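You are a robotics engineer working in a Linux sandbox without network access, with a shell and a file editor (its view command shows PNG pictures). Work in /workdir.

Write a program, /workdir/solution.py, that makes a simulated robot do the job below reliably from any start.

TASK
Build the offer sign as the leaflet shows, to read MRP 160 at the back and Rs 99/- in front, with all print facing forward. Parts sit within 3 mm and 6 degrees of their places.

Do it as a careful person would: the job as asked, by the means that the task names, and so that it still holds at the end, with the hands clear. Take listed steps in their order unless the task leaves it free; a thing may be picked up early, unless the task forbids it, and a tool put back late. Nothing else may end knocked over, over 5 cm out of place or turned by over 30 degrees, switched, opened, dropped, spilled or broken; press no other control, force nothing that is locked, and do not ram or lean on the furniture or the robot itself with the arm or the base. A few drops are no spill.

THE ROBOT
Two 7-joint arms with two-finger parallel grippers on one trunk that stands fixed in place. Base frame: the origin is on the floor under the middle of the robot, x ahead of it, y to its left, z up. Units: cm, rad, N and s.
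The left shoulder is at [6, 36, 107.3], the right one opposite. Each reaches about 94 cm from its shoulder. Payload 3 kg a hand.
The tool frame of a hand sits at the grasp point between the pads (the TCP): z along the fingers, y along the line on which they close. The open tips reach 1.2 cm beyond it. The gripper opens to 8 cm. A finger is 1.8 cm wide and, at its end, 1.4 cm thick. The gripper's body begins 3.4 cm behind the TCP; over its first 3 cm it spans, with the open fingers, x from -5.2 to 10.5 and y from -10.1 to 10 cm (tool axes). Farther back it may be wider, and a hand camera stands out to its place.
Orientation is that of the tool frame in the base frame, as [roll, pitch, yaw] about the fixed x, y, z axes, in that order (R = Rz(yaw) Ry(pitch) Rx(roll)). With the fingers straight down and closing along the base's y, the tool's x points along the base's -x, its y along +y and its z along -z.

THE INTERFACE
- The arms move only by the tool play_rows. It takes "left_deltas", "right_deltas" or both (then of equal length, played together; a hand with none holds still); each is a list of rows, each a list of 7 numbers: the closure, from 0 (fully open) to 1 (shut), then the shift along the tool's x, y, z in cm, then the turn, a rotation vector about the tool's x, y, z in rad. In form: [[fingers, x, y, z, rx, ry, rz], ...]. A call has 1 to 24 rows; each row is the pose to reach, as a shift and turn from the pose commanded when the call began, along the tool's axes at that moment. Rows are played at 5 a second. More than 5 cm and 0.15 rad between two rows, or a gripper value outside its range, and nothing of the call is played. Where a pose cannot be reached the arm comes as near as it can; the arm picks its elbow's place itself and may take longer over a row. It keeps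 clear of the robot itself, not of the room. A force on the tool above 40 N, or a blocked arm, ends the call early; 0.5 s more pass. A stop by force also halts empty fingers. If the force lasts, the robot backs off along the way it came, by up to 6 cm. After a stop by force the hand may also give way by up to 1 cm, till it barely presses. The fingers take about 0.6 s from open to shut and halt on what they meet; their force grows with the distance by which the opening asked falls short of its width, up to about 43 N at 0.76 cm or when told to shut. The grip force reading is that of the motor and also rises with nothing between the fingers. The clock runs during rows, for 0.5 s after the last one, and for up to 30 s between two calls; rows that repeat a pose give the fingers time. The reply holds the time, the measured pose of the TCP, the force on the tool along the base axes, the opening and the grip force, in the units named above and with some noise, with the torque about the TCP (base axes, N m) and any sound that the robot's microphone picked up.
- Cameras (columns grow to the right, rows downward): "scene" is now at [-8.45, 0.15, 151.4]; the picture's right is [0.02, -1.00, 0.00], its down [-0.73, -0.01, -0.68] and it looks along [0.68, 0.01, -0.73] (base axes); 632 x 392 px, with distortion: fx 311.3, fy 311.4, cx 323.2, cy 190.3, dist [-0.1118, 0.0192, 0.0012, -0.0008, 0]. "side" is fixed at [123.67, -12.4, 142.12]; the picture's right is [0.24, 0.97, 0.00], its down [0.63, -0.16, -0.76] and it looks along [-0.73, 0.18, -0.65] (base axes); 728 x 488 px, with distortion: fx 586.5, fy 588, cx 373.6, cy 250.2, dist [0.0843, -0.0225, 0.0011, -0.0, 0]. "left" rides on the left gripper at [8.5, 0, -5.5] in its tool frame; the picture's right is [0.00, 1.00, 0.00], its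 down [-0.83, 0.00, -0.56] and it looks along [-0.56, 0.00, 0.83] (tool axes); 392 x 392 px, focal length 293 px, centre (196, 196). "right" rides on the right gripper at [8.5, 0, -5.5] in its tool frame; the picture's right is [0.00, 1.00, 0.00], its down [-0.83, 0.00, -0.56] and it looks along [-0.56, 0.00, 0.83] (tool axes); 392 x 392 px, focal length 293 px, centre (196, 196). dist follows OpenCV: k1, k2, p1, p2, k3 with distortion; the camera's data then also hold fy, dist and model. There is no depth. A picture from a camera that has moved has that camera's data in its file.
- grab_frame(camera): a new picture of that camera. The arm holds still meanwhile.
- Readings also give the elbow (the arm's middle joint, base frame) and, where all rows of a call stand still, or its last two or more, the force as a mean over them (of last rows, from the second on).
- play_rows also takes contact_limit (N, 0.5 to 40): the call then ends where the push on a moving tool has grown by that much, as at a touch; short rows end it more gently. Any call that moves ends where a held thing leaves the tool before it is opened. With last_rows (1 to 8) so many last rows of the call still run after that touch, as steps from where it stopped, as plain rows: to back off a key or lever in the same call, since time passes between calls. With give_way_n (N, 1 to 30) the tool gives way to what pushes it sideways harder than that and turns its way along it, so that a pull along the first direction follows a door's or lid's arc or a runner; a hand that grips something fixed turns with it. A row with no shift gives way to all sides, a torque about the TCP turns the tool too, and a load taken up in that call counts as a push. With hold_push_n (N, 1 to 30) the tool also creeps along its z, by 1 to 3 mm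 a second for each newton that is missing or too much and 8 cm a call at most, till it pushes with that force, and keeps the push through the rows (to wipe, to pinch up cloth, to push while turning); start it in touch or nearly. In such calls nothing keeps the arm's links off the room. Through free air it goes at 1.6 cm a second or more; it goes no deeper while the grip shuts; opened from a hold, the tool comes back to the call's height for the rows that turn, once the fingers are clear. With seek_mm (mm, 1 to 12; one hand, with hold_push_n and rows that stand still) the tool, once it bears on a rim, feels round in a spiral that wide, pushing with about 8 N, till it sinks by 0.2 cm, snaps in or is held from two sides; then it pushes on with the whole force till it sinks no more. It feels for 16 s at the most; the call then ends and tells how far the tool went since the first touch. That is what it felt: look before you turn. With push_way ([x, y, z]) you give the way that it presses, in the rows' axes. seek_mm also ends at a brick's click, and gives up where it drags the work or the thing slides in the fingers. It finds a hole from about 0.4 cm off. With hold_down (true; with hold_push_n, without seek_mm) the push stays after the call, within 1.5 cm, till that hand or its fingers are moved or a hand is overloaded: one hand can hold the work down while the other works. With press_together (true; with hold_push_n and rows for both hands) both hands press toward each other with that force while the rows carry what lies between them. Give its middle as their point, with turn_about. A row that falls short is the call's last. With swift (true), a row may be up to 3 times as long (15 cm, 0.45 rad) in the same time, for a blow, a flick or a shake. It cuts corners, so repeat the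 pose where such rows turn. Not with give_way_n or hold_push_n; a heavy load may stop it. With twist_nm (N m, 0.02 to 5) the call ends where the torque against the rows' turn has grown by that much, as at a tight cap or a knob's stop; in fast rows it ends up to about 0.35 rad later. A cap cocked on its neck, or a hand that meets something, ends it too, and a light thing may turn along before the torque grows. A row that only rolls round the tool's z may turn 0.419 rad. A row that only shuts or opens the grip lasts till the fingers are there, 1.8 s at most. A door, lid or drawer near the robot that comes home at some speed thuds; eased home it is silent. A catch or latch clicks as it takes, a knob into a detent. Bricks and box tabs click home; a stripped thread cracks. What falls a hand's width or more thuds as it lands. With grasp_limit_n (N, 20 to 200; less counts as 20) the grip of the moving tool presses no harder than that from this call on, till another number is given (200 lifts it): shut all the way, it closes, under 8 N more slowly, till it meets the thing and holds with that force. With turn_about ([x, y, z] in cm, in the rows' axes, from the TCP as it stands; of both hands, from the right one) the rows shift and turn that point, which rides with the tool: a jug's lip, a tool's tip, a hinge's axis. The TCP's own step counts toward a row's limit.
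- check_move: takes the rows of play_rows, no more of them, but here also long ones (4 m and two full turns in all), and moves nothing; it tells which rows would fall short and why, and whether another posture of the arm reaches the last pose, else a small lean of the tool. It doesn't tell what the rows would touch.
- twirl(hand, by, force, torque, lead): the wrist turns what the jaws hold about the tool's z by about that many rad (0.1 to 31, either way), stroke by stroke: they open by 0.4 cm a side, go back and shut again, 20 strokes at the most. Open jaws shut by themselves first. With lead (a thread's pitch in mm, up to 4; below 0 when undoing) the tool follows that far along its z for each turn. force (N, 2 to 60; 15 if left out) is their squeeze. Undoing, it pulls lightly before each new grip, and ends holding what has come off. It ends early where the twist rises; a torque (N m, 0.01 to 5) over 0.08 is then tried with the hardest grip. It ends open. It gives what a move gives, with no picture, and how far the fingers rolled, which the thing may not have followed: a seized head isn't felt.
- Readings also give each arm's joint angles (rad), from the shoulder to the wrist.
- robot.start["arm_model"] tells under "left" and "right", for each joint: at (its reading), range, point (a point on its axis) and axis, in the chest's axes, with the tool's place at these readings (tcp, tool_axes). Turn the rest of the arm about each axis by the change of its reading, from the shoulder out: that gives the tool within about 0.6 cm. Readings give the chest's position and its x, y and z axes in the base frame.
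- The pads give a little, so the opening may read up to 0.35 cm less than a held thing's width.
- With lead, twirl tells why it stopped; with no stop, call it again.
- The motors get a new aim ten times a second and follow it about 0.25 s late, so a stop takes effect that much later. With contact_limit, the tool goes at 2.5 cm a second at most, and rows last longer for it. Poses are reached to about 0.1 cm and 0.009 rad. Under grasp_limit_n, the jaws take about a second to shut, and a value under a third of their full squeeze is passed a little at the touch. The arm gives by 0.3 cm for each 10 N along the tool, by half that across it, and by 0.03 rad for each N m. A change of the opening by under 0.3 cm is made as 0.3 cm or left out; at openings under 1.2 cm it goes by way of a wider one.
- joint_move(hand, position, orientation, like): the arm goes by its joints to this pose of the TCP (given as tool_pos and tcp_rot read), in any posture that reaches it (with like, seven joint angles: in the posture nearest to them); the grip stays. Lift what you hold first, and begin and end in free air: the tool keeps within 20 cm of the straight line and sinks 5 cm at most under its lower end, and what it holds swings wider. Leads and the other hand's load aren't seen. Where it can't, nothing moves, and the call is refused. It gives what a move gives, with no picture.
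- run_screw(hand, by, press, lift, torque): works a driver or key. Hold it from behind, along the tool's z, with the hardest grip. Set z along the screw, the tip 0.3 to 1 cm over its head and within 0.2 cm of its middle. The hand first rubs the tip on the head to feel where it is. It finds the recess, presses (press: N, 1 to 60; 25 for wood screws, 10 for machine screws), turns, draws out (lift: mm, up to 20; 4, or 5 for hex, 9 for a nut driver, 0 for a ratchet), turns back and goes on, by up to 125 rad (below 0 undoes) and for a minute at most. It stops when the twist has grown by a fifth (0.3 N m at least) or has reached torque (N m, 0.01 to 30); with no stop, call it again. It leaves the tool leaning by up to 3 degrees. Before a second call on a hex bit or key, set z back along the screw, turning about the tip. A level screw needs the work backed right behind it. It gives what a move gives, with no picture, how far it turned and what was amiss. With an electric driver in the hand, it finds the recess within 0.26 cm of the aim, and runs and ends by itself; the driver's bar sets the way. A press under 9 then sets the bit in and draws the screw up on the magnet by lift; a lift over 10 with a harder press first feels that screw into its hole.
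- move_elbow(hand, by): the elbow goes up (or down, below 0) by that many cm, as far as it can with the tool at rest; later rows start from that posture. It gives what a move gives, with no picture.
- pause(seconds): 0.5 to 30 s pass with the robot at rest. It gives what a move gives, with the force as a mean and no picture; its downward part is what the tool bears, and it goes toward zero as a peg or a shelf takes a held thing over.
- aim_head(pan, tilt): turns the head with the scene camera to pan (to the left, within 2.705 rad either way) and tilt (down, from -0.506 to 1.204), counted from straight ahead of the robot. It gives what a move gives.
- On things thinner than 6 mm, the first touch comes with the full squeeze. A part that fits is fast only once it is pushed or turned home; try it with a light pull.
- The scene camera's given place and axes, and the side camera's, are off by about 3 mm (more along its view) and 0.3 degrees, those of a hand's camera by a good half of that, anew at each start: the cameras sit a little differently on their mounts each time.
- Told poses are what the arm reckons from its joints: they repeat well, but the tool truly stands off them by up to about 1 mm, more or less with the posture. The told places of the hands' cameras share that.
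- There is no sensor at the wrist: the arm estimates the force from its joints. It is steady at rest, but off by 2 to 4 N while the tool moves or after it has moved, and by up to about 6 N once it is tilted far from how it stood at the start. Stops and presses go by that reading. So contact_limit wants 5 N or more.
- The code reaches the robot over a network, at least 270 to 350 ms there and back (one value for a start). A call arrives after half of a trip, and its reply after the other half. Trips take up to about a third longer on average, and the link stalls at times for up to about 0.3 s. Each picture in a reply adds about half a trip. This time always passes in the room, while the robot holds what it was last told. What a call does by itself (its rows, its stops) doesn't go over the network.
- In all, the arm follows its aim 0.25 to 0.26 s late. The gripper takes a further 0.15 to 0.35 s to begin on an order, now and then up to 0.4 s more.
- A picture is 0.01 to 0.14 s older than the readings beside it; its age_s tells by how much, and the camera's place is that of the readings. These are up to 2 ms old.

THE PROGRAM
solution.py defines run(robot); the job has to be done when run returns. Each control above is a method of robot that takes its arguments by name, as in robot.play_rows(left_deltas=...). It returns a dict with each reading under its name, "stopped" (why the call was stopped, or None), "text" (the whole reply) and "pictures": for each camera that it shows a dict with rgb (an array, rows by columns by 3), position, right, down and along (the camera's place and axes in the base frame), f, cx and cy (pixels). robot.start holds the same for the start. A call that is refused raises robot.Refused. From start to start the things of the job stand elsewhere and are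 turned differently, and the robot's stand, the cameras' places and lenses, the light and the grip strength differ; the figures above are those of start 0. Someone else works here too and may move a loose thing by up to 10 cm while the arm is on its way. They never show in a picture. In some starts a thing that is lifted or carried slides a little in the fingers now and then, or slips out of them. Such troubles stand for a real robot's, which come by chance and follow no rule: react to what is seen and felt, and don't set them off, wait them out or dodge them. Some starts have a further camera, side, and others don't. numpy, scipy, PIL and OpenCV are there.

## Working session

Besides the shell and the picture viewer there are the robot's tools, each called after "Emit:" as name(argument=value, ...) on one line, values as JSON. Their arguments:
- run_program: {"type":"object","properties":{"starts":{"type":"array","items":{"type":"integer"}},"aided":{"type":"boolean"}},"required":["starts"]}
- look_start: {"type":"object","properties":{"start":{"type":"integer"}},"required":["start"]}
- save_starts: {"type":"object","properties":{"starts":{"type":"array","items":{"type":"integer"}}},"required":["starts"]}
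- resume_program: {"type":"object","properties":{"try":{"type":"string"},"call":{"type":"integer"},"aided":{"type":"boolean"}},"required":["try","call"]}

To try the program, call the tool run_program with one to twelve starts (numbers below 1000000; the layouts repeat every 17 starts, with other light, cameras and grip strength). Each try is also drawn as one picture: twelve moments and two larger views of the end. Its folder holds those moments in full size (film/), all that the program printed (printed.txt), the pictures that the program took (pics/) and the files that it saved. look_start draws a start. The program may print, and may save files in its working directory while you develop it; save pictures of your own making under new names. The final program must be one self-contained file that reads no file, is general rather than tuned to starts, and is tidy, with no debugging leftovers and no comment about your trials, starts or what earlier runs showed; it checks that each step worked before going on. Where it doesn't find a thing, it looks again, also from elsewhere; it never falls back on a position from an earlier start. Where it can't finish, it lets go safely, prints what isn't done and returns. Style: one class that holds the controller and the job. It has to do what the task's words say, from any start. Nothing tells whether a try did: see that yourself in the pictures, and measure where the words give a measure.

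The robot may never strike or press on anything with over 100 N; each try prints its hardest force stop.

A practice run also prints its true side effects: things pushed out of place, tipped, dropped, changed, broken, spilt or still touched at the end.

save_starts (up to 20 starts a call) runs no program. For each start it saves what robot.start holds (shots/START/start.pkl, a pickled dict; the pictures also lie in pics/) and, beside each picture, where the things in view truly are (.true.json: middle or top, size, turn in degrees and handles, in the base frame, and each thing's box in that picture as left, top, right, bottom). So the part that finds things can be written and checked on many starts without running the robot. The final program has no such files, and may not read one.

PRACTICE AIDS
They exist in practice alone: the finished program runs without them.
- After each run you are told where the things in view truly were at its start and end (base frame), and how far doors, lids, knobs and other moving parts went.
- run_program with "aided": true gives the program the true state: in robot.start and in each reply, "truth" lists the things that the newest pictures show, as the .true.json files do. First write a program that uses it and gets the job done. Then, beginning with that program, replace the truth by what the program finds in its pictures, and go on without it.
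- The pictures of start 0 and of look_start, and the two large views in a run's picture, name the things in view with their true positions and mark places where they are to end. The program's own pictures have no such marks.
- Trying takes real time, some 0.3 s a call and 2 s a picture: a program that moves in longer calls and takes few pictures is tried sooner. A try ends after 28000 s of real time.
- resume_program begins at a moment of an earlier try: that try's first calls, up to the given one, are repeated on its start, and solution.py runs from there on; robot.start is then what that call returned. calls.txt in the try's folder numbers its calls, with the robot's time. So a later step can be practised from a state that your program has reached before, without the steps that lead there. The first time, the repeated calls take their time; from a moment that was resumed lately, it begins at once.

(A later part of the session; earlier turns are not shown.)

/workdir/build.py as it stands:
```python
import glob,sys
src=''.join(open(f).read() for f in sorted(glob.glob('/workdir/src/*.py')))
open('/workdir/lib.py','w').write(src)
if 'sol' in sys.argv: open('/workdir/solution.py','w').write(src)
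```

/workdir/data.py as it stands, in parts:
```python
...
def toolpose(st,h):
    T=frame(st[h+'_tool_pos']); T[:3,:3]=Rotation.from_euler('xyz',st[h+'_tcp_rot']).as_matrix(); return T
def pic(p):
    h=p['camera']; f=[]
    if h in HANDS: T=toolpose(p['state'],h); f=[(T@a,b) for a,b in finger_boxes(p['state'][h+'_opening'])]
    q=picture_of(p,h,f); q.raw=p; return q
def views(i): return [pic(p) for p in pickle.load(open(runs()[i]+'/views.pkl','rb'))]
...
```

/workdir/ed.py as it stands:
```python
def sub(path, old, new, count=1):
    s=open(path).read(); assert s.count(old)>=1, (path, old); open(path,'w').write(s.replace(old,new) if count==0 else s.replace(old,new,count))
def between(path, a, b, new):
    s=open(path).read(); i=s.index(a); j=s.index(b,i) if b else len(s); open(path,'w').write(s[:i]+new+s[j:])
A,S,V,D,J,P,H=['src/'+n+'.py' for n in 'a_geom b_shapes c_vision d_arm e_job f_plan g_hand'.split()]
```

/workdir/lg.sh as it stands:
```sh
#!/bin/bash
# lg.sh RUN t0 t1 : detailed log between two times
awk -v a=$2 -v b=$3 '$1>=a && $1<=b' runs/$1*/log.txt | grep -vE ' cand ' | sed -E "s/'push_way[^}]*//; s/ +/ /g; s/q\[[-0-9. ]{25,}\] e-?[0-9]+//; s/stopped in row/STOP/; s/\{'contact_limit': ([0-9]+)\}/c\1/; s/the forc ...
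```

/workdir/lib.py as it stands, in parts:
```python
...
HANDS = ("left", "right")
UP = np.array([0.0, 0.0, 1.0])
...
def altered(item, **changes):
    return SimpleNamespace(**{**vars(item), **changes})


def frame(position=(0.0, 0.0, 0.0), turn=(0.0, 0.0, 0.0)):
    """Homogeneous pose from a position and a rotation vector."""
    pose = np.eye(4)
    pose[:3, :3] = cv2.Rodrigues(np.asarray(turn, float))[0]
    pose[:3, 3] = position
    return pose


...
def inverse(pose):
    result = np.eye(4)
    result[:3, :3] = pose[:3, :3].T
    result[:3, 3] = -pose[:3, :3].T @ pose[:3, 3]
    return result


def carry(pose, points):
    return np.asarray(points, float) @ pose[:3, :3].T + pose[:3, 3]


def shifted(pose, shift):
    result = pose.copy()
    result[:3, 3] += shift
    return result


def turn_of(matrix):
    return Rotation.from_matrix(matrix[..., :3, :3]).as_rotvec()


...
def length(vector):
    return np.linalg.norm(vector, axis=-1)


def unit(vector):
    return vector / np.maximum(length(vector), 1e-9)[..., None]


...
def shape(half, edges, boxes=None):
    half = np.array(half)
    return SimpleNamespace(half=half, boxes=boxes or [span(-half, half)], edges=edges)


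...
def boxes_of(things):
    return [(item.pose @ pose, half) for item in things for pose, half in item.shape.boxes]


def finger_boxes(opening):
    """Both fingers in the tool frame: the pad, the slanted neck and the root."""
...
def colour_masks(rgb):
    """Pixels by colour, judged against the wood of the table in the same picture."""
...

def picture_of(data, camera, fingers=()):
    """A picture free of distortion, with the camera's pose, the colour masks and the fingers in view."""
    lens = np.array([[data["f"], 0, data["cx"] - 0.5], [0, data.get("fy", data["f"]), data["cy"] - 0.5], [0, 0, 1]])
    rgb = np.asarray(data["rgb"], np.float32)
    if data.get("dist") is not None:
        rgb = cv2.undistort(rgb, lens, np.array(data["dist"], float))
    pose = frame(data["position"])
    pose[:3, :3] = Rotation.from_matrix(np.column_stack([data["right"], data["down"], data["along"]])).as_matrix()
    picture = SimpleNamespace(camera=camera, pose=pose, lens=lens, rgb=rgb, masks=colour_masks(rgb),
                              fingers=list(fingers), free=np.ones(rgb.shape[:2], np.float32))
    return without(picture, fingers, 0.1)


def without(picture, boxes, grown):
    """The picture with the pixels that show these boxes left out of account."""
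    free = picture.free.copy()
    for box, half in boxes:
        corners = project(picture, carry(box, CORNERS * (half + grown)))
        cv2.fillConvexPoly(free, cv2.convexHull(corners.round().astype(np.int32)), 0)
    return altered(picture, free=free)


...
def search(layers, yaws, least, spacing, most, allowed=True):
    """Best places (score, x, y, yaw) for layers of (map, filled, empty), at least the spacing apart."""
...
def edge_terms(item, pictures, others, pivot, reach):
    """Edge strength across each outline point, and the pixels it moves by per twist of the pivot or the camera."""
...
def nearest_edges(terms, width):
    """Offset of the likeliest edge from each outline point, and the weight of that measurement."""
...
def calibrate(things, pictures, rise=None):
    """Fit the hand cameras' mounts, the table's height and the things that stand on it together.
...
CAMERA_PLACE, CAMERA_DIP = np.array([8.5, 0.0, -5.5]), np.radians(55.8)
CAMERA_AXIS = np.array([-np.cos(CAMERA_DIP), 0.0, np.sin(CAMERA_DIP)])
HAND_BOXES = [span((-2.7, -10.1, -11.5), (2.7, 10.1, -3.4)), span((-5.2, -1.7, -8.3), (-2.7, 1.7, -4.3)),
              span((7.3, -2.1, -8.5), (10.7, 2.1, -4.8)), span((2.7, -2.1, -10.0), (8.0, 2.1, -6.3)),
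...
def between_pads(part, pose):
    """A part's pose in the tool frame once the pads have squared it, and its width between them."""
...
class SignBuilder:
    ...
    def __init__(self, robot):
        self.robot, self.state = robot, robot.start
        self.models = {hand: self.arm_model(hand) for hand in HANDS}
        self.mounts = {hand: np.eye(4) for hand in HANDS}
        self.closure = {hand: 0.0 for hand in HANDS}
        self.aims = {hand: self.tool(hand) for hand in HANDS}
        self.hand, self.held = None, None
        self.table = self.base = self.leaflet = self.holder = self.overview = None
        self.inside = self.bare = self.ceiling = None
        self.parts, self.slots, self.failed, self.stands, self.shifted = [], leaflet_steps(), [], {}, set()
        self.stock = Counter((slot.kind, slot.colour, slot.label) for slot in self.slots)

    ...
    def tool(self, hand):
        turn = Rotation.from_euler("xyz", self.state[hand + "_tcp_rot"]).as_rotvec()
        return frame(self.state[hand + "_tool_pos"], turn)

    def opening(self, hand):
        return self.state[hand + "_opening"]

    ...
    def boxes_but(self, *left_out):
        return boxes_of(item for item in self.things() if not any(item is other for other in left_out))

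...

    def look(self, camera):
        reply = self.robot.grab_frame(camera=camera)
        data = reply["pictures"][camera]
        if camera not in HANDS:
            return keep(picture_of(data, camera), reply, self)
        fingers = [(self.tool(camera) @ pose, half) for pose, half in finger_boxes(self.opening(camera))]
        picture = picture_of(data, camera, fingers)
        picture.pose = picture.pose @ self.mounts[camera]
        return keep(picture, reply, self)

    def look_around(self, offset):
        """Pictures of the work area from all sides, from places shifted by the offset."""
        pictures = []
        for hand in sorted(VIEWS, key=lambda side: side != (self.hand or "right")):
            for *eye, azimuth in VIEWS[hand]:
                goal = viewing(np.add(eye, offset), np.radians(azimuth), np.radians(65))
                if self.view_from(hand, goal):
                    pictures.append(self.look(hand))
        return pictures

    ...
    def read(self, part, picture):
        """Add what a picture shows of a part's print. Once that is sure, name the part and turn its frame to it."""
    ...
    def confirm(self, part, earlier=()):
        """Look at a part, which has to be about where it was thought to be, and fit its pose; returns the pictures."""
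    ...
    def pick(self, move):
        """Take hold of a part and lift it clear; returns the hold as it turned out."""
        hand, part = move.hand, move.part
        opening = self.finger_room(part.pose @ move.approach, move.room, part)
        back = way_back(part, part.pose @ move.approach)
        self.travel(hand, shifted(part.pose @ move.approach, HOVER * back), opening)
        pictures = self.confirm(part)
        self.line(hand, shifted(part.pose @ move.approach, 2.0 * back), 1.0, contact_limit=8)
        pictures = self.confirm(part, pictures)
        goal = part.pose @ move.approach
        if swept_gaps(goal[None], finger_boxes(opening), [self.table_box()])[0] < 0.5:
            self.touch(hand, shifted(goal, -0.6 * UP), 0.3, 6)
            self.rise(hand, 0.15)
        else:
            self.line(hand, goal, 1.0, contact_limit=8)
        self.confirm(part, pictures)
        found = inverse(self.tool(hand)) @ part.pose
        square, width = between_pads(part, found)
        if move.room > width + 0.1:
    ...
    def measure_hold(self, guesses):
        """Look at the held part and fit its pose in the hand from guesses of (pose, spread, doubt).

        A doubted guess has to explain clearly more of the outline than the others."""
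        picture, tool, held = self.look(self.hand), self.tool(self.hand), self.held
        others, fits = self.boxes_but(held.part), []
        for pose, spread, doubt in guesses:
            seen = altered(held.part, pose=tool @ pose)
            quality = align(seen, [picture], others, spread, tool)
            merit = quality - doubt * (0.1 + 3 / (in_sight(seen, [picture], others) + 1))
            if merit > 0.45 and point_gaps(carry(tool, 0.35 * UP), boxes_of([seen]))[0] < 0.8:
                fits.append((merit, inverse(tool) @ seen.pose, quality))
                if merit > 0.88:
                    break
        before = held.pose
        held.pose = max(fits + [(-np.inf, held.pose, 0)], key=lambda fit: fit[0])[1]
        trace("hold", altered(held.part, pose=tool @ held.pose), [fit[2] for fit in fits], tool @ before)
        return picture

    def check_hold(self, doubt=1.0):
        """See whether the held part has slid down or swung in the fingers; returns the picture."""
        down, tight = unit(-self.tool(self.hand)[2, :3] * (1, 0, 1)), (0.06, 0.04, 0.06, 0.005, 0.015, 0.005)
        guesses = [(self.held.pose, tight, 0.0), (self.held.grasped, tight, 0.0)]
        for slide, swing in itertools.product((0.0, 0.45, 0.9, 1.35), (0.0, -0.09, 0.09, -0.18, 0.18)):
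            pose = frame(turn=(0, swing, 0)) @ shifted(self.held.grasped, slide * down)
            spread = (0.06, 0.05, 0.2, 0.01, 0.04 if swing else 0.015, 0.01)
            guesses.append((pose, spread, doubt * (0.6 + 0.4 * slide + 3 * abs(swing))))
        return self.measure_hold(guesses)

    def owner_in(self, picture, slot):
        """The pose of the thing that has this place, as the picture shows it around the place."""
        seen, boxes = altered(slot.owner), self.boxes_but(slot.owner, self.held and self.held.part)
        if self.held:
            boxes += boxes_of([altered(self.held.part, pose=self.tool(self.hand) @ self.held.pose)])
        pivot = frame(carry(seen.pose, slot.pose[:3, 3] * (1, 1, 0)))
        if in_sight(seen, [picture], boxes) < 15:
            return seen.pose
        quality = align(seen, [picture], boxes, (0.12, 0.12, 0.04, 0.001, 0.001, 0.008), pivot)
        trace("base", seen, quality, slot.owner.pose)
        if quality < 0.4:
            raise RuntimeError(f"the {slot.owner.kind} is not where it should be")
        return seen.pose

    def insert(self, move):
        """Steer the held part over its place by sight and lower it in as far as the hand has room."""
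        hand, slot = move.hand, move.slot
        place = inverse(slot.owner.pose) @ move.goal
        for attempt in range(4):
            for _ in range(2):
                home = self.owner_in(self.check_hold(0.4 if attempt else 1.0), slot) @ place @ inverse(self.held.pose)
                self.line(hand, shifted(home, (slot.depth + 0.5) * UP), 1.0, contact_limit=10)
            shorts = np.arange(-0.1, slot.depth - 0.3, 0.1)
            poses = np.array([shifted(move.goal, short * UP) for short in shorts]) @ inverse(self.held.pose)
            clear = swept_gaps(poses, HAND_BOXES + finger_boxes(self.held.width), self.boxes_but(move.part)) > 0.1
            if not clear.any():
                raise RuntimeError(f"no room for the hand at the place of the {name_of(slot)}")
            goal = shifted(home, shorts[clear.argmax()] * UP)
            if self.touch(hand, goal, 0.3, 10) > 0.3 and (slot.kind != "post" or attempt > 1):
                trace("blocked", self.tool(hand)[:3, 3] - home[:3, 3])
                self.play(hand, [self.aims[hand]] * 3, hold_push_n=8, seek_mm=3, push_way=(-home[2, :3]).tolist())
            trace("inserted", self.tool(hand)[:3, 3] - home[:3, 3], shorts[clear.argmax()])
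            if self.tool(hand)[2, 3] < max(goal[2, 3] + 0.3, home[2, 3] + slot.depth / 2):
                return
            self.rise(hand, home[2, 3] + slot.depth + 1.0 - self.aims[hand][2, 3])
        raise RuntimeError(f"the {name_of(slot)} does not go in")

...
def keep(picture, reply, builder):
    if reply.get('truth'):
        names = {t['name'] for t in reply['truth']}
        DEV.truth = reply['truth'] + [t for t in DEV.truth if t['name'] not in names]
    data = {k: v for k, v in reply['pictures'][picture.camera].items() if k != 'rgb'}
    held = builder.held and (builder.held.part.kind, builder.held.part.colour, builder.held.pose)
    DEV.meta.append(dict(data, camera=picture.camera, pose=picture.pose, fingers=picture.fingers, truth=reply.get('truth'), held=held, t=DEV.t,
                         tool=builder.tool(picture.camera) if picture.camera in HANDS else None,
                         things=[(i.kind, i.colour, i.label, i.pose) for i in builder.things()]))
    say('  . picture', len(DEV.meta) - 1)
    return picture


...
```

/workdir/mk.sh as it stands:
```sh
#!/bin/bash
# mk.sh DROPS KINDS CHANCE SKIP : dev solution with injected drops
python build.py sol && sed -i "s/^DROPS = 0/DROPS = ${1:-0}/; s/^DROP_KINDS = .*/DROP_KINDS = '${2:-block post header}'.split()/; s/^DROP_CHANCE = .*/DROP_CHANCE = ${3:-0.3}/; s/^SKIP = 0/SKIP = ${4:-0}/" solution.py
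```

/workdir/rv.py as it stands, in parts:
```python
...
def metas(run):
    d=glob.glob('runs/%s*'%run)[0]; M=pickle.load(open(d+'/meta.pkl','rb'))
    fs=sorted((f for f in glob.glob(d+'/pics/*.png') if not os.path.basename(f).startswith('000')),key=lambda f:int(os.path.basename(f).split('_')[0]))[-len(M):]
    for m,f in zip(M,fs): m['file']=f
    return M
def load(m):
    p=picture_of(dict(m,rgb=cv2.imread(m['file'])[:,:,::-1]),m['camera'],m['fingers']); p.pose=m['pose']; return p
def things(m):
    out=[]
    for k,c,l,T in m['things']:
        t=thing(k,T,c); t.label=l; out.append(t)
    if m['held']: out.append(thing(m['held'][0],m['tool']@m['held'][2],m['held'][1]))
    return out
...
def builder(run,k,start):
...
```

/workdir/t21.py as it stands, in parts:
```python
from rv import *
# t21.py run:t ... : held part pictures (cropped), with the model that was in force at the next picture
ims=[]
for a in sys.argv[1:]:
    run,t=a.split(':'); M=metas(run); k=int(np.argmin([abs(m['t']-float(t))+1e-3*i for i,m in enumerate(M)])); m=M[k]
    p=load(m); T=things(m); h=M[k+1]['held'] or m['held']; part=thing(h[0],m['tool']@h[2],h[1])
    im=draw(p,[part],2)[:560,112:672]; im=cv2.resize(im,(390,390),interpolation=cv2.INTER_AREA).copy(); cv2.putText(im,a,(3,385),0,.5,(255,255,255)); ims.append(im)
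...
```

```bash
cd /workdir && python t21.py 023_start58:607 023_start58:616.4 023_start58:619.2 023_start58:660.0 023_start58:662.6 023_start58:670.2 018_start36:262.1 023_start58:221.3; ./lg.sh 023_start58 600 680 | grep -E 'hold|block|inser|STOP|MOVE'
```

```text
 609.6 hold post q[0.85 0.85 0.00] moved [0.07 0.11 -0.00][0.8 0.0 -0.0] 
 616.4 hold post q[0.83 0.83 0.00] moved [0.05 -0.05 0.02][-0.3 0.0 -0.0] 
 619.2 hold post q[0.79 0.79 0.00] moved [0.04 -0.05 0.02][-0.3 0.1 0.0] 
 624.6 inserted [-0.05 -0.04 0.09] [-0.10]
 628.9 MOVE post left to slot w1.2/1.2 cost 0.6 lean 0->0
 653.0 hold post q[0.97] moved [0.04 -0.01 -0.04][-0.1 -0.2 -0.0] 
 660.0 hold post q[0.54 0.54 0.00] moved [0.09 -0.05 -0.00][-0.5 -0.2 0.0] 
 662.6 hold post q[0.68 0.68 0.00] moved [0.10 -0.05 0.01][-0.5 -0.3 0.0] 
 666.9 l 13 c10 [69.45 6.90 87.54] o1.20 g40 F[-0 1 -0]  STOP 6 (left hand): touch
 666.9 inserted [0.07 0.05 2.78] [-0.10]
 668.2 hold post q[0.61 0.61 0.00] moved [0.08 -0.01 0.02][0.1 -0.3 -0.0] 
 670.2 hold post q[0.68 0.68 0.00] moved [0.08 -0.05 0.02][-0.3 -0.3 0.0] 
 674.3 l 12 c10 [69.43 6.88 87.54] o1.20 g40 F[-1 2 2]  STOP 5 (left hand): touch
 674.3 inserted [0.04 0.03 2.80] [-0.10]
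 675.6 hold post q[0.65 0.70 1.00] moved [0.08 0.00 -0.04][0.1 -0.3 -0.0] 
 677.6 hold post q[0.81 0.81 0.00] moved [0.04 -0.03 0.02][-0.2 -0.1 0.0] 
```

View /workdir/v/a.png

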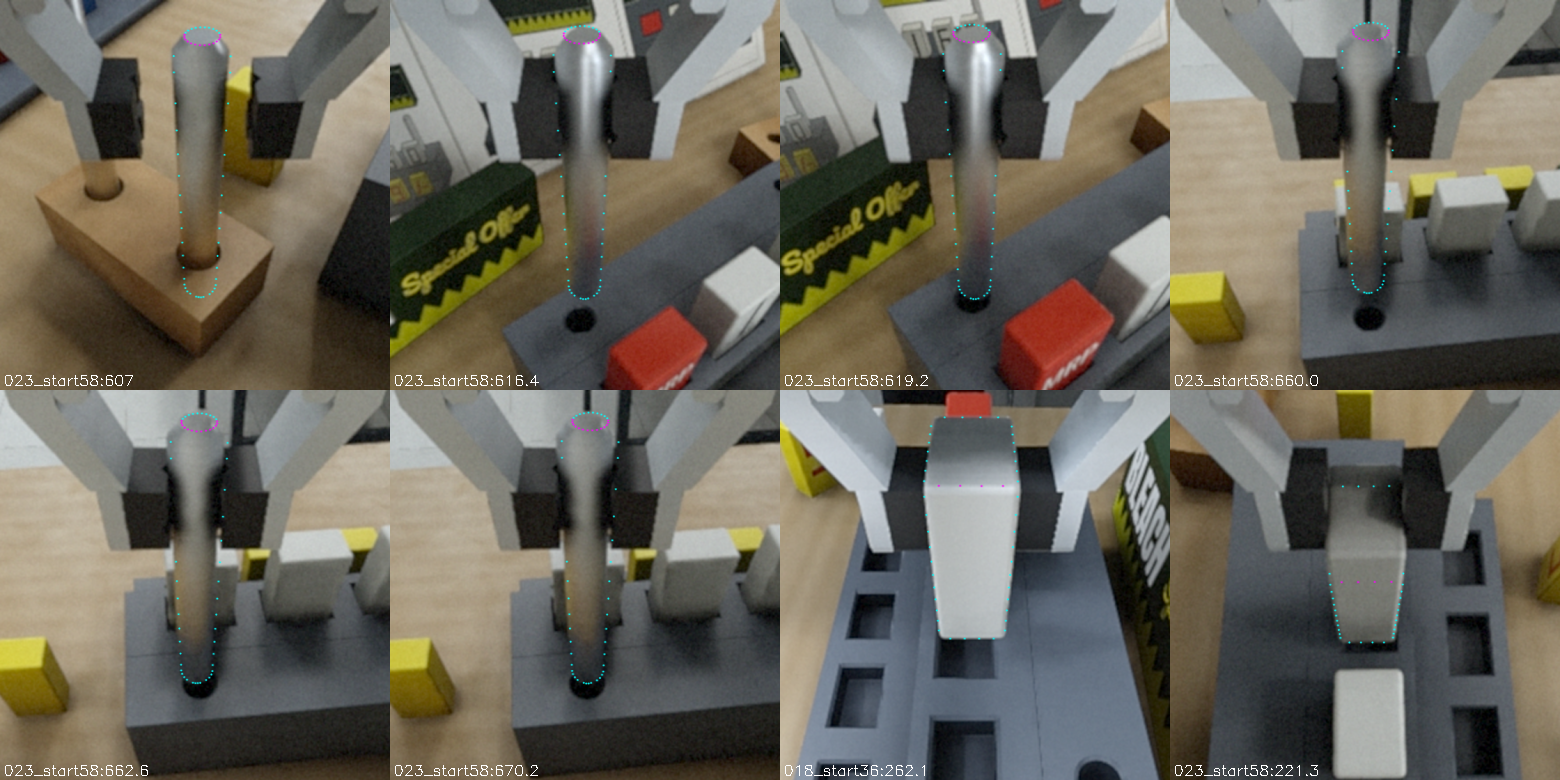

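```bash
cd /workdir && python - <<'E'
from ed import *
sub(H,'if merit > 0.45 and point_gaps','if merit > (0.65 if doubt else 0.45) and point_gaps')
between(H,'        down, tight = unit(','        return self.measure_hold(guesses)','''        held, down = self.held, unit(-self.tool(self.hand)[2, :3] * (1, 0, 1))
        guesses = [(pose, (0.04, 0.015, 0.05, 0.002, 0.008, 0.002), 0.0) for pose in (held.pose, held.grasped)]
        guesses += [(between_pads(held.part, held.pose)[0], (0.1, 0.1, 0.1, 0.015, 0.02, 0.015), 0.7 * doubt)]
        for slide, swing in itertools.product((0.0, 0.45, 0.9, 1.35), (0.0, -0.09, 0.09, -0.18, 0.18)):
            pose = frame(turn=(0, swing, 0)) @ shifted(held.grasped, slide * down)
            spread = (0.06, 0.03, 0.2, 0.005, 0.04 if swing else 0.015, 0.005)
            guesses.append((pose, spread, doubt * (0.6 + 0.4 * slide + 3 * abs(swing))))
''')
sub(H,'check_hold(0.4 if attempt else 1.0)','check_hold(0.6 if attempt else 1.0)')
E
python build.py; (python t22.py z 023 > p_0.txt 2>&1 &); python t22.py r 023; sleep 3; cat p_0.txt; export D=0.6;  (python t22.py n 023 > p_0.txt 2>&1 &); python t22.py r 023; sleep 2; cat p_0.txt; D=1 python t22.py n 023 018 020 022
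```

```text
block 111 recovered 0.28
post 28 recovered 0.54
header 12 recovered 1.0
block 111 recovered 0.5
post 28 recovered 0.46
header 12 recovered 1.0
block 111 recovered 0.36
post 28 recovered 0.64
header 12 recovered 1.0
023_start53:213.7  MRP 0.97/0.97 [ 0.1  -0.22  0.07] 0.4 
023_start53:481.1  None 0.79/0.79 [0.15 0.   0.32] 5.1 
023_start53:597.9  Rs 0.77/0.93 [0.12 0.02 0.1 ] 3.8 
023_start58:210.8 first 6 0.65/1.00 [ 0.18 -0.29  0.01] 3.5 
023_start58:218.8  6 0.88/0.88 [-0.07  0.32  0.  ] 2.2 
023_start58:503.6  9 0.74/1.00 [-0.23  0.01  0.35] 5.1 
023_start58:616.4  post 0.49/0.86 [-0.05 -0.27 -0.03] 0.4 
233
023_start53:213.7  MRP 0.97/0.97 [ 0.1  -0.22  0.07] 0.4 
023_start53:600.4  Rs 0.49/0.91 [-0.15 -0.    0.13] 4.9 
023_start58:210.8 first 6 0.65/1.00 [ 0.18 -0.29  0.01] 3.5 
023_start58:218.8  6 0.88/0.88 [-0.07  0.32  0.  ] 2.2 
023_start58:616.4  post 0.49/0.86 [-0.05 -0.27 -0.03] 0.4 
018_start36:546.8 first post 0.92/0.92 [0.25 0.08 0.01] 2.3 err [0.19 -0.00 -0.22] yaw -0.5 tilt 2.3/0
018_start36:600.2 first post 0.75/0.93 [ 0.52  0.02 -0.19] 1.0 err [0.18 0.12 -0.07] yaw 0.6 tilt 0.9/0
018_start38:280.0  Rs 0.90/0.90 [0.02 0.28 0.01] 0.3 err [0.03 -0.13 -0.12] yaw 0.3 tilt 0.2/1
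020_start42:933.1 first Rs 0.61/0.87 [-0.56 -0.14  0.84] 8.6 err [1.52 0.19 1.25] yaw 178.8 tilt 171.4/90
020_start42:1506.5  post 0.81/1.00 [0.24 0.04 0.05] 5.5 err [0.14 -0.03 0.02] yaw -178.0 tilt 7.6/7
626
```

```bash
cd /workdir && python - <<'E'
from rv import *
for run in ('023_start53','023_start58'):
    M=metas(run); R=[]
    for m in M:
        if m['tool'] is None: continue
        T=frame(m['position']); T[:3,:3]=np.column_stack([m['right'],m['down'],m['along']])
        L=inverse(m['tool'])@T; R.append([m['t'],*L[:3,3],*np.degrees(turn_of(L@inverse(frame(turn=(0,-CAMERA_DIP+np.pi/2-np.pi/2,0)))))[:0],*L[:3,2],bool(m['held'])])
    R=np.array(R); print(run,np.median(R,0),R.std(0)); 
    np.set_printoptions(precision=3); print(R[(R[:,0]>200)&(R[:,0]<225)|(R[:,0]>605)&(R[:,0]<620)])
print(M[5].keys(), M[5]['right'], M[5]['position'])
st=pickle.load(open('shots/0/start.pkl','rb'))
for h in HANDS:
    m=st['pictures'][h]; T=frame(m['position']); T[:3,:3]=np.column_stack([m['right'],m['down'],m['along']]); print(inverse(toolpose(st,h))@T)
E
```

```text
023_start53 [471.3    8.51   0.01  -5.53  -0.56  -0.     0.83   0.  ] [245.95   0.07   0.09   0.05   0.     0.     0.     0.45]
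[[204.7     8.538   0.107  -5.603  -0.564  -0.001   0.826   1.   ]
 [213.7     8.514  -0.157  -5.448  -0.563   0.      0.827   1.   ]
 [216.1     8.513  -0.117  -5.579  -0.561  -0.001   0.828   1.   ]
 [612.2     8.654   0.02   -5.512  -0.562   0.001   0.827   0.   ]
 [619.4     8.446  -0.075  -5.483  -0.562  -0.001   0.827   0.   ]]
023_start58 [389.5     8.506   0.009  -5.446  -0.562  -0.      0.827   0.   ] [212.233   0.075   0.083   0.082   0.002   0.002   0.001   0.473]
[[200.1     8.442  -0.156  -5.532  -0.563  -0.003   0.827   0.   ]
 [203.2     8.486  -0.155  -5.556  -0.563  -0.002   0.826   0.   ]
 [205.6     8.495  -0.164  -5.506  -0.564  -0.001   0.826   0.   ]
 [210.8     8.485  -0.187  -5.566  -0.565  -0.003   0.825   1.   ]
 [218.8     8.382   0.009  -5.573  -0.563   0.002   0.826   1.   ]
 [221.3     8.391  -0.015  -5.591  -0.564   0.002   0.826   1.   ]
 [605.4     8.449   0.129  -5.6    -0.562   0.002   0.827   0.   ]
 [609.6     8.402   0.143  -5.553  -0.561   0.001   0.828   1.   ]
 [616.4     8.399  -0.134  -5.557  -0.564   0.      0.826   1.   ]
 [619.2     8.396  -0.136  -5.519  -0.565   0.001   0.825   1.   ]]
dict_keys(['position', 'right', 'down', 'along', 'f', 'cx', 'cy', 'age_s', 'camera', 'pose', 'fingers', 'truth', 'held', 't', 'tool', 'things', 'file']) [ 0.002 -1.    -0.005] [ 56.07 -13.9  109.88]
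[[-0.    -0.827 -0.562  8.54 ]
 [ 1.    -0.001  0.001  0.144]
 [-0.002 -0.562  0.827 -5.55 ]
 [ 0.     0.     0.     1.   ]]
[[ 0.001 -0.827 -0.563  8.51 ]
 [ 1.     0.     0.001  0.01 ]
 [-0.001 -0.563  0.827 -5.39 ]
 [ 0.     0.     0.     1.   ]]
```

```bash
cd /workdir && cat > t24.py <<'E'
from rv import *
np.set_printoptions(precision=3)
A=[];Bc=[];D=[]
for f in [f for pat in ('018','019','020','021','022') for f in sorted(glob.glob('runs/%s*/meta.pkl'%pat))]:
    M=pickle.load(open(f,'rb')); prev=None
    for m in M:
        if not m.get('held') or not m.get('truth'): prev=None; continue
        c=(m['tool']@m['held'][2])[:3,3]; t=min(m['truth'],key=lambda t:length(np.array(t['centre'])-c))
        if length(np.array(t['centre'])-c)>2: continue
        L=carry(inverse(m['tool']),m['position'])
        loc=carry(inverse(m['tool']),t['centre'])
        if prev is not None and m['t']-prev[2]>4 and length(loc-prev[0])<.5: A.append(loc-prev[0]); D.append(L-prev[1])
        prev=(loc,L,m['t'])
A=np.array(A);D=np.array(D); print(len(A),'tool frame',A.std(0),'camera frame',(A-D).std(0),'cam offset',D.std(0),'slope',(A*D).sum(0)/(D*D).sum(0))
E
python t24.py
```

```text
176 tool frame [0.065 0.066 0.063] camera frame [0.121 0.119 0.057] cam offset [0.099 0.094 0.048] slope [-0.02  -0.057  0.711]
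```

```bash
cd /workdir && cat > t25.py <<'E'
from rv import *
np.set_printoptions(precision=3)
for f in sorted(glob.glob('runs/02[23]*/meta.pkl')):
    M=pickle.load(open(f,'rb'))
    for h in HANDS:
        S=[m for m in M if m['camera']==h]
        E=np.array([m['position']-carry(m['tool'],CAMERA_PLACE) for m in S]); R=np.array([m['tool'][:3,:3] for m in S])
        A=np.concatenate([np.tile(np.eye(3),(len(S),1,1)),R],2).reshape(-1,6); x=np.linalg.lstsq(A,E.ravel(),rcond=None)[0]
        res=(E.ravel()-A@x).reshape(-1,3)
        C=np.array([np.column_stack([m['right'],m['down'],m['along']]) for m in S]); rel=Rotation.from_matrix(R.transpose(0,2,1)@C); dev=np.degrees((rel*rel.mean().inv()).as_rotvec())
        print(f[5:16],h[0],len(S),'base',x[:3],'tool',x[3:],'res',res.std(0),'| axes',np.degrees(rel.mean().as_rotvec()).round(2),dev.std(0))
E
python t25.py
```

```text
022_start49 l 45 base [-0.001 -0.145  0.041] tool [ 0.003  0.005 -0.003] res [0.022 0.033 0.029] | axes [-26.79 -26.82  87.06] [0.081 0.076 0.101]
022_start49 r 18 base [-0.006 -0.003  0.375] tool [-0.061 -0.008  0.459] res [0.026 0.025 0.031] | axes [-26.83 -26.8   87.09] [0.045 0.073 0.1  ]
022_start50 l 32 base [-0.04   0.098  0.008] tool [ 0.003  0.01  -0.03 ] res [0.031 0.029 0.034] | axes [-26.76 -26.83  87.14] [0.047 0.064 0.09 ]
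022_start50 r 34 base [-0.006  0.013 -0.019] tool [ 0.015 -0.019  0.049] res [0.036 0.028 0.043] | axes [-26.8  -26.81  87.13] [0.085 0.086 0.091]
022_start51 l 80 base [0.052 0.098 0.038] tool [-0.001  0.003  0.001] res [0.027 0.032 0.036] | axes [-26.77 -26.76  87.01] [0.094 0.076 0.089]
022_start51 r 36 base [ 0.014 -0.004 -0.062] tool [-0.004  0.012  0.013] res [0.033 0.035 0.03 ] | axes [-26.84 -26.81  87.01] [0.134 0.081 0.129]
022_start52 l 27 base [ 0.11 -0.04 -0.03] tool [ 0.006  0.005 -0.072] res [0.032 0.028 0.028] | axes [-26.78 -26.83  87.15] [0.058 0.074 0.088]
022_start52 r 25 base [-0.   -0.01  0.04] tool [-0.009  0.001  0.107] res [0.035 0.028 0.033] | axes [-26.8  -26.84  87.15] [0.056 0.067 0.107]
023_start53 l 110 base [0.004 0.118 0.026] tool [ 0.004  0.006 -0.003] res [0.021 0.025 0.03 ] | axes [-26.78 -26.83  87.19] [0.051 0.072 0.098]
023_start53 r 17 base [ 0.006 -0.012 -0.131] tool [ 0.024 -0.001 -0.065] res [0.022 0.024 0.031] | axes [-26.81 -26.86  87.21] [0.106 0.084 0.101]
023_start54 l 60 base [ 0.007  0.107 -0.017] tool [ 0.009 -0.002 -0.046] res [0.019 0.024 0.03 ] | axes [-26.85 -26.82  87.05] [0.072 0.07  0.071]
023_start54 r 42 base [-0.001  0.004 -0.119] tool [ 0.013 -0.004 -0.042] res [0.027 0.028 0.045] | axes [-26.79 -26.79  87.04] [0.076 0.084 0.069]
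023_start55 l 74 base [-0.056 -0.12   0.028] tool [ 0.012  0.003 -0.015] res [0.023 0.026 0.04 ] | axes [-26.79 -26.79  87.14] [0.074 0.083 0.098]
023_start55 r 110 base [-0.003 -0.005 -0.064] tool [0.006 0.001 0.017] res [0.026 0.029 0.032] | axes [-26.83 -26.83  87.11] [0.096 0.08  0.081]
023_start56 l 83 base [-0.021 -0.101 -0.006] tool [ 0.012  0.006 -0.035] res [0.024 0.032 0.034] | axes [-26.79 -26.78  87.03] [0.056 0.056 0.093]
023_start56 r 35 base [-0.018 -0.004  0.001] tool [-0.012 -0.003  0.062] res [0.024 0.024 0.038] | axes [-26.82 -26.8   87.  ] [0.081 0.069 0.133]
023_start57 l 71 base [0.063 0.106 0.097] tool [ 0.014 -0.     0.065] res [0.027 0.032 0.032] | axes [-26.8  -26.83  87.13] [0.055 0.056 0.089]
023_start57 r 28 base [ 0.003 -0.009 -0.132] tool [ 0.004  0.011 -0.055] res [0.031 0.028 0.036] | axes [-26.75 -26.82  87.14] [0.065 0.069 0.065]
023_start58 l 52 base [0.157 0.01  0.074] tool [-0.002  0.001  0.015] res [0.029 0.029 0.029] | axes [-26.76 -26.79  87.12] [0.107 0.109 0.104]
023_start58 r 66 base [ 0.001  0.002 -0.11 ] tool [ 0.014  0.009 -0.013] res [0.028 0.035 0.031] | axes [-26.81 -26.87  87.1 ] [0.126 0.13  0.093]
```

```bash
cd /workdir && cat > t26.py <<'E'
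from rv import *
np.set_printoptions(precision=3)
MOUNT=np.eye(4); MOUNT[:3,3]=CAMERA_PLACE; MOUNT[:3,:3]=np.column_stack([(0,1,0),np.cross(CAMERA_AXIS,(0,1,0)),CAMERA_AXIS])
print(np.degrees(turn_of(MOUNT)))
tot={}
for f in sorted(glob.glob('runs/02[23]*/meta.pkl')):
    run=f.split('/')[1]; M=metas(run); S=M[1:12]; k=[i for i,m in enumerate(M) if len(m['things'])>12][0]; line=run
    for v in 'abc':
        P=[load(m) for m in S]
        for p,m in zip(P,S):
            told=picture_of(dict(m,rgb=np.zeros((8,8,3))),m['camera']).pose
            off=np.mean([x['position']-carry(x['tool'],CAMERA_PLACE) for x in S if x['camera']==m['camera']],0)
            p.pose={'a':told,'b':m['tool']@MOUNT,'c':shifted(told,-off)}[v]
        T=[t for t in things(dict(M[k+1],held=None)) if t.kind!='leaflet']
        mounts,rise=calibrate(T,P); rs=[]
        for t in T:
            e=edge_terms(t,P,boxes_of(o for o in T if o is not t),t.pose,3)
            if e is None: continue
            o,w=nearest_edges(e,1.0); 
            for i in set(e.picture):
                s=e.picture==i
                if w[s].sum()>8:
                    J=e.by_camera[s][:,3:5]; J=J/293; W=w[s]; x=np.linalg.solve((J.T*W)@J+.1*np.eye(2),(J.T*W)@o[s]); rs.append(x)
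        r=np.sqrt(np.mean(np.square(rs))); tot.setdefault(v,[]).append((r,abs(T[0].pose[2,3]-76.9))); line+=' %s %.3f z%.2f'%(v,r,T[0].pose[2,3]-76.9)
    print(line)
print({v:np.mean(x,0) for v,x in tot.items()})
E
python t26.py
```

```text
[-26.788 -26.788  87.076]
022_start49 a 0.255 z0.33 b 0.290 z0.23 c 0.209 z0.24
022_start50 a 0.257 z-0.02 b 0.321 z0.01 c 0.186 z0.10
022_start51 a 0.229 z-0.22 b 0.244 z-0.14 c 0.244 z-0.11
022_start52 a 0.163 z-0.07 b 0.214 z-0.07 c 0.125 z-0.05
023_start53 a 0.156 z-0.23 b 0.327 z-0.18 c 0.177 z-0.11
023_start54 a 0.260 z-0.27 b 0.256 z-0.13 c 0.178 z-0.15
023_start55 a 0.203 z-0.04 b 0.317 z-0.10 c 0.117 z-0.12
023_start56 a 0.278 z0.22 b 0.262 z0.14 c 0.185 z0.12
023_start57 a 0.167 z0.03 b 0.224 z0.13 c 0.190 z0.14
023_start58 a 0.180 z-0.13 b 0.193 z-0.12 c 0.178 z-0.05
{'a': array([0.215, 0.155]), 'b': array([0.265, 0.125]), 'c': array([0.179, 0.119])}
```

```bash
cd /workdir && python - <<'E'
from ed import *
sub(D,'''CAMERA_AXIS = np.array([-np.cos(CAMERA_DIP), 0.0, np.sin(CAMERA_DIP)])
''','''CAMERA_MOUNT = frame(CAMERA_PLACE, (0, CAMERA_DIP - np.pi / 2, 0)) @ frame(turn=np.pi / 2 * UP)
CAMERA_AXIS = CAMERA_MOUNT[:3, 2]
''')
between(V,'def picture_of(','def without(','''def picture_of(data, camera):
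    """A picture free of distortion, with the camera's pose and the colour masks."""
    lens = np.array([[data["f"], 0, data["cx"] - 0.5], [0, data.get("fy", data["f"]), data["cy"] - 0.5], [0, 0, 1]])
    rgb = np.asarray(data["rgb"], np.float32)
    if data.get("dist") is not None:
        rgb = cv2.undistort(rgb, lens, np.array(data["dist"], float))
    pose = frame(data["position"])
    pose[:3, :3] = Rotation.from_matrix(np.column_stack([data["right"], data["down"], data["along"]])).as_matrix()
    return SimpleNamespace(camera=camera, pose=pose, lens=lens, rgb=rgb, masks=colour_masks(rgb),
                           fingers=[], free=np.ones(rgb.shape[:2], np.float32))


''')
between(J,'    def look(self','    def look_around(','''    def look(self, camera):
        """A new picture. That of a hand also holds the tool's pose, in the same frame as the arm's readings."""
        reply = self.robot.grab_frame(camera=camera)
        picture = picture_of(reply["pictures"][camera], camera)
        if camera not in HANDS:
            return keep(picture, reply, self)
        self.mismatches[camera].append(carry(self.tool(camera), CAMERA_PLACE) - picture.pose[:3, 3])
        pose = shifted(picture.pose, np.mean(self.mismatches[camera], 0))
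        tool = pose @ inverse(CAMERA_MOUNT)
        fingers = [(tool @ box, half) for box, half in finger_boxes(self.opening(camera))]
        return keep(altered(without(picture, fingers, 0.1), pose=pose @ self.mounts[camera], tool=tool, fingers=fingers), reply, self)

''')
sub(J,'''        self.closure = {''','''        self.mismatches = {hand: [] for hand in HANDS}
        self.closure = {''')
sub(H,'picture, tool, held = self.look(self.hand), self.tool(self.hand), self.held\n        others, fits = self.boxes_but(held.part), []','picture, held = self.look(self.hand), self.held\n        tool, others, fits = picture.tool, self.boxes_but(held.part), []')
sub(H,'altered(self.held.part, pose=self.tool(self.hand) @ self.held.pose)])\n        pivot','altered(self.held.part, pose=picture.tool @ self.held.pose)])\n        pivot')
sub(H,'''        self.confirm(part, pictures)
        found = inverse(self.tool(hand)) @ part.pose
''','''        found = inverse(self.confirm(part, pictures)[-1].tool) @ part.pose
''')
sub('src/z_dev.py',"tool=builder.tool(picture.camera) if picture.camera in HANDS else None,","tool=picture.tool if picture.camera in HANDS else None, told=builder.tool(picture.camera) if picture.camera in HANDS else None,")
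sub('rv.py',"p=picture_of(dict(m,rgb=cv2.imread(m['file'])[:,:,::-1]),m['camera'],m['fingers']); p.pose=m['pose']; return p",
 "p=picture_of(dict(m,rgb=cv2.imread(m['file'])[:,:,::-1]),m['camera']); p=without(p,m['fingers'],.1); p.fingers=m['fingers']; p.pose=m['pose']; p.tool=m['tool']; return p")
sub('rv.py',"    for m,f in zip(M,fs): m['file']=f\n","""    for m,f in zip(M,fs): m['file']=f
    for h in HANDS:
        S=[m for m in M if m['camera']==h and 'told' not in m]
        if S and os.environ.get('FIX'):
            off=np.mean([carry(x['tool'],CAMERA_PLACE)-x['position'] for x in S],0)
            for m in S: m['tool']=shifted(picture_of(dict(m,rgb=np.zeros((8,8,3))),h).pose,off)@inverse(CAMERA_MOUNT); m['pose']=shifted(m['pose'],off)
""")
sub('data.py',"q=picture_of(p,h,f); q.raw=p","q=without(picture_of(p,h),f,.1); q.fingers=f; q.raw=p")
E
python build.py; python -c "
from lib import *; print(CAMERA_MOUNT.round(3))"; export FIX=1; (python t22.py z 023 > p_0.txt 2>&1 &); python t22.py r 023; sleep 3; cat p_0.txt; export D=0.6;  (python t22.py n 023 > p_0.txt 2>&1 &); python t22.py r 023; sleep 2; cat p_0.txt; D=1 python t22.py n 023 018 020 022
```

```text
[[ 0.    -0.827 -0.562  8.5  ]
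 [ 1.     0.     0.     0.   ]
 [ 0.    -0.562  0.827 -5.5  ]
 [ 0.     0.     0.     1.   ]]
block 111 recovered 0.38
post 28 recovered 0.75
header 12 recovered 0.92
block 111 recovered 0.83
post 28 recovered 0.96
header 12 recovered 0.83
block 111 recovered 0.52
post 28 recovered 0.86
header 12 recovered 1.0
023_start53:481.1  None 0.74/0.94 [0.16 0.   0.21] 5.3 
023_start53:685.4  9 0.75/1.00 [-0.02 -0.02  0.39] 1.6 
023_start58:210.8 first 6 0.65/0.97 [ 0.22 -0.09  0.11] 3.6 
233
023_start53:685.4  9 0.75/1.00 [-0.02 -0.02  0.39] 1.6 
023_start58:210.8 first 6 0.65/0.97 [ 0.22 -0.09  0.11] 3.6 
018_start36:496.7 first /- 0.63/0.93 [0.29 0.07 0.07] 2.6 err [-0.00 -0.07 -0.09] yaw 0.5 tilt 8.6/7
018_start36:546.8 first post 0.92/0.92 [0.27 0.01 0.03] 2.3 err [0.12 -0.09 -0.26] yaw -0.5 tilt 2.4/0
018_start38:453.7  /- 0.80/1.00 [ 0.03 -0.01  0.34] 0.1 err [-0.07 -0.16 -0.10] yaw 0.0 tilt 0.3/0
018_start38:484.3 first post 1.00/1.00 [ 0.25 -0.08  0.07] 1.7 err [-0.02 -0.16 -0.18] yaw 179.2 tilt 1.7/0
020_start42:1506.5  post 0.85/1.00 [0.3  0.01 0.04] 5.5 err [0.05 0.02 0.04] yaw -178.0 tilt 6.8/7
626
```

```bash
cd /workdir && ./mk.sh 0 && cat > stat.py <<'E'
import re,sys,glob,numpy as np
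for f in [f for p in sys.argv[1:] for f in sorted(glob.glob('runs/%s*/log.txt'%p))]:
    L=open(f).read().splitlines(); s=''
    for l in L:
        t=l.split()[0]
        if ' blocked ' in l: s+=' B'+t
        m=re.search(r'inserted \[(.*?)\]',l)
        if m and float(m.group(1).split()[2])>0.75: s+=' I'+t
        m=re.search(r'hold (\S*) q\[(.*?)\] moved \[(.*?)\]\[(.*?)\]',l)
        if m and (np.linalg.norm(np.array(m.group(3).split(),float))>.25 or np.linalg.norm(np.array(m.group(4).split(),float))>2.5 or not m.group(2)): s+=' H'+t
        if 'SETBACK' in l: s+='\n    '+re.sub(' +',' ',l)[:110]
        if 'passed its limit' in l: s+=' F'+t
    q=[float(m.group(1)) for m in (re.search(r'(?:confirm|sits) .*?q\[([\d.]+)\]',l) for l in L) if m]
    print(f[5:-8],'end',L[-1].split()[0],'moves',sum('MOVE' in l for l in L),'minq %.2f'%min(q),s)
E
mv stat.py st.py; python st.py 023
```

```text
023_start53 end 851.9 moves 14 minq 0.07  B219.8
     323.2 SETBACK the part slipped out of the fingers <- put/put/travel H481.1 B560.0 B604.4 H685.4 H720.9 F728.2
023_start54 end 593.7 moves 12 minq 0.91  H296.6 B300.3 B324.1 H343.9 B347.3 H380.9 B384.6
023_start55 end 1231.6 moves 19 minq 0.12 
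     180.4 SETBACK the part slipped out of the fingers <- put/put/travel B400.0 B549.5 H684.6
     693.5 SETBACK the yellow block /- is not where it should be <- put/put/confirm
     790.1 SETBACK the part slipped out of the fingers <- put/put/travel H1044.7 H1055.1
    1094.5 SETBACK the part slipped out of the fingers <- put/put/travel
023_start56 end 664.0 moves 14 minq 0.50  B160.4 B188.7 B229.1 B259.6 B297.0 B375.9 B442.5
     500.0 SETBACK the part slipped out of the fingers <- pick/rise/line
023_start57 end 600.8 moves 13 minq 0.81  B305.4 H382.9 H389.2 B421.7
023_start58 end 737.3 moves 14 minq 0.10  B174.1 H210.8 H218.8 H295.2 B301.7 B352.2
     389.4 SETBACK the part slipped out of the fingers <- put/put/travel B536.2 B574.3 I666.9 I674.3
```

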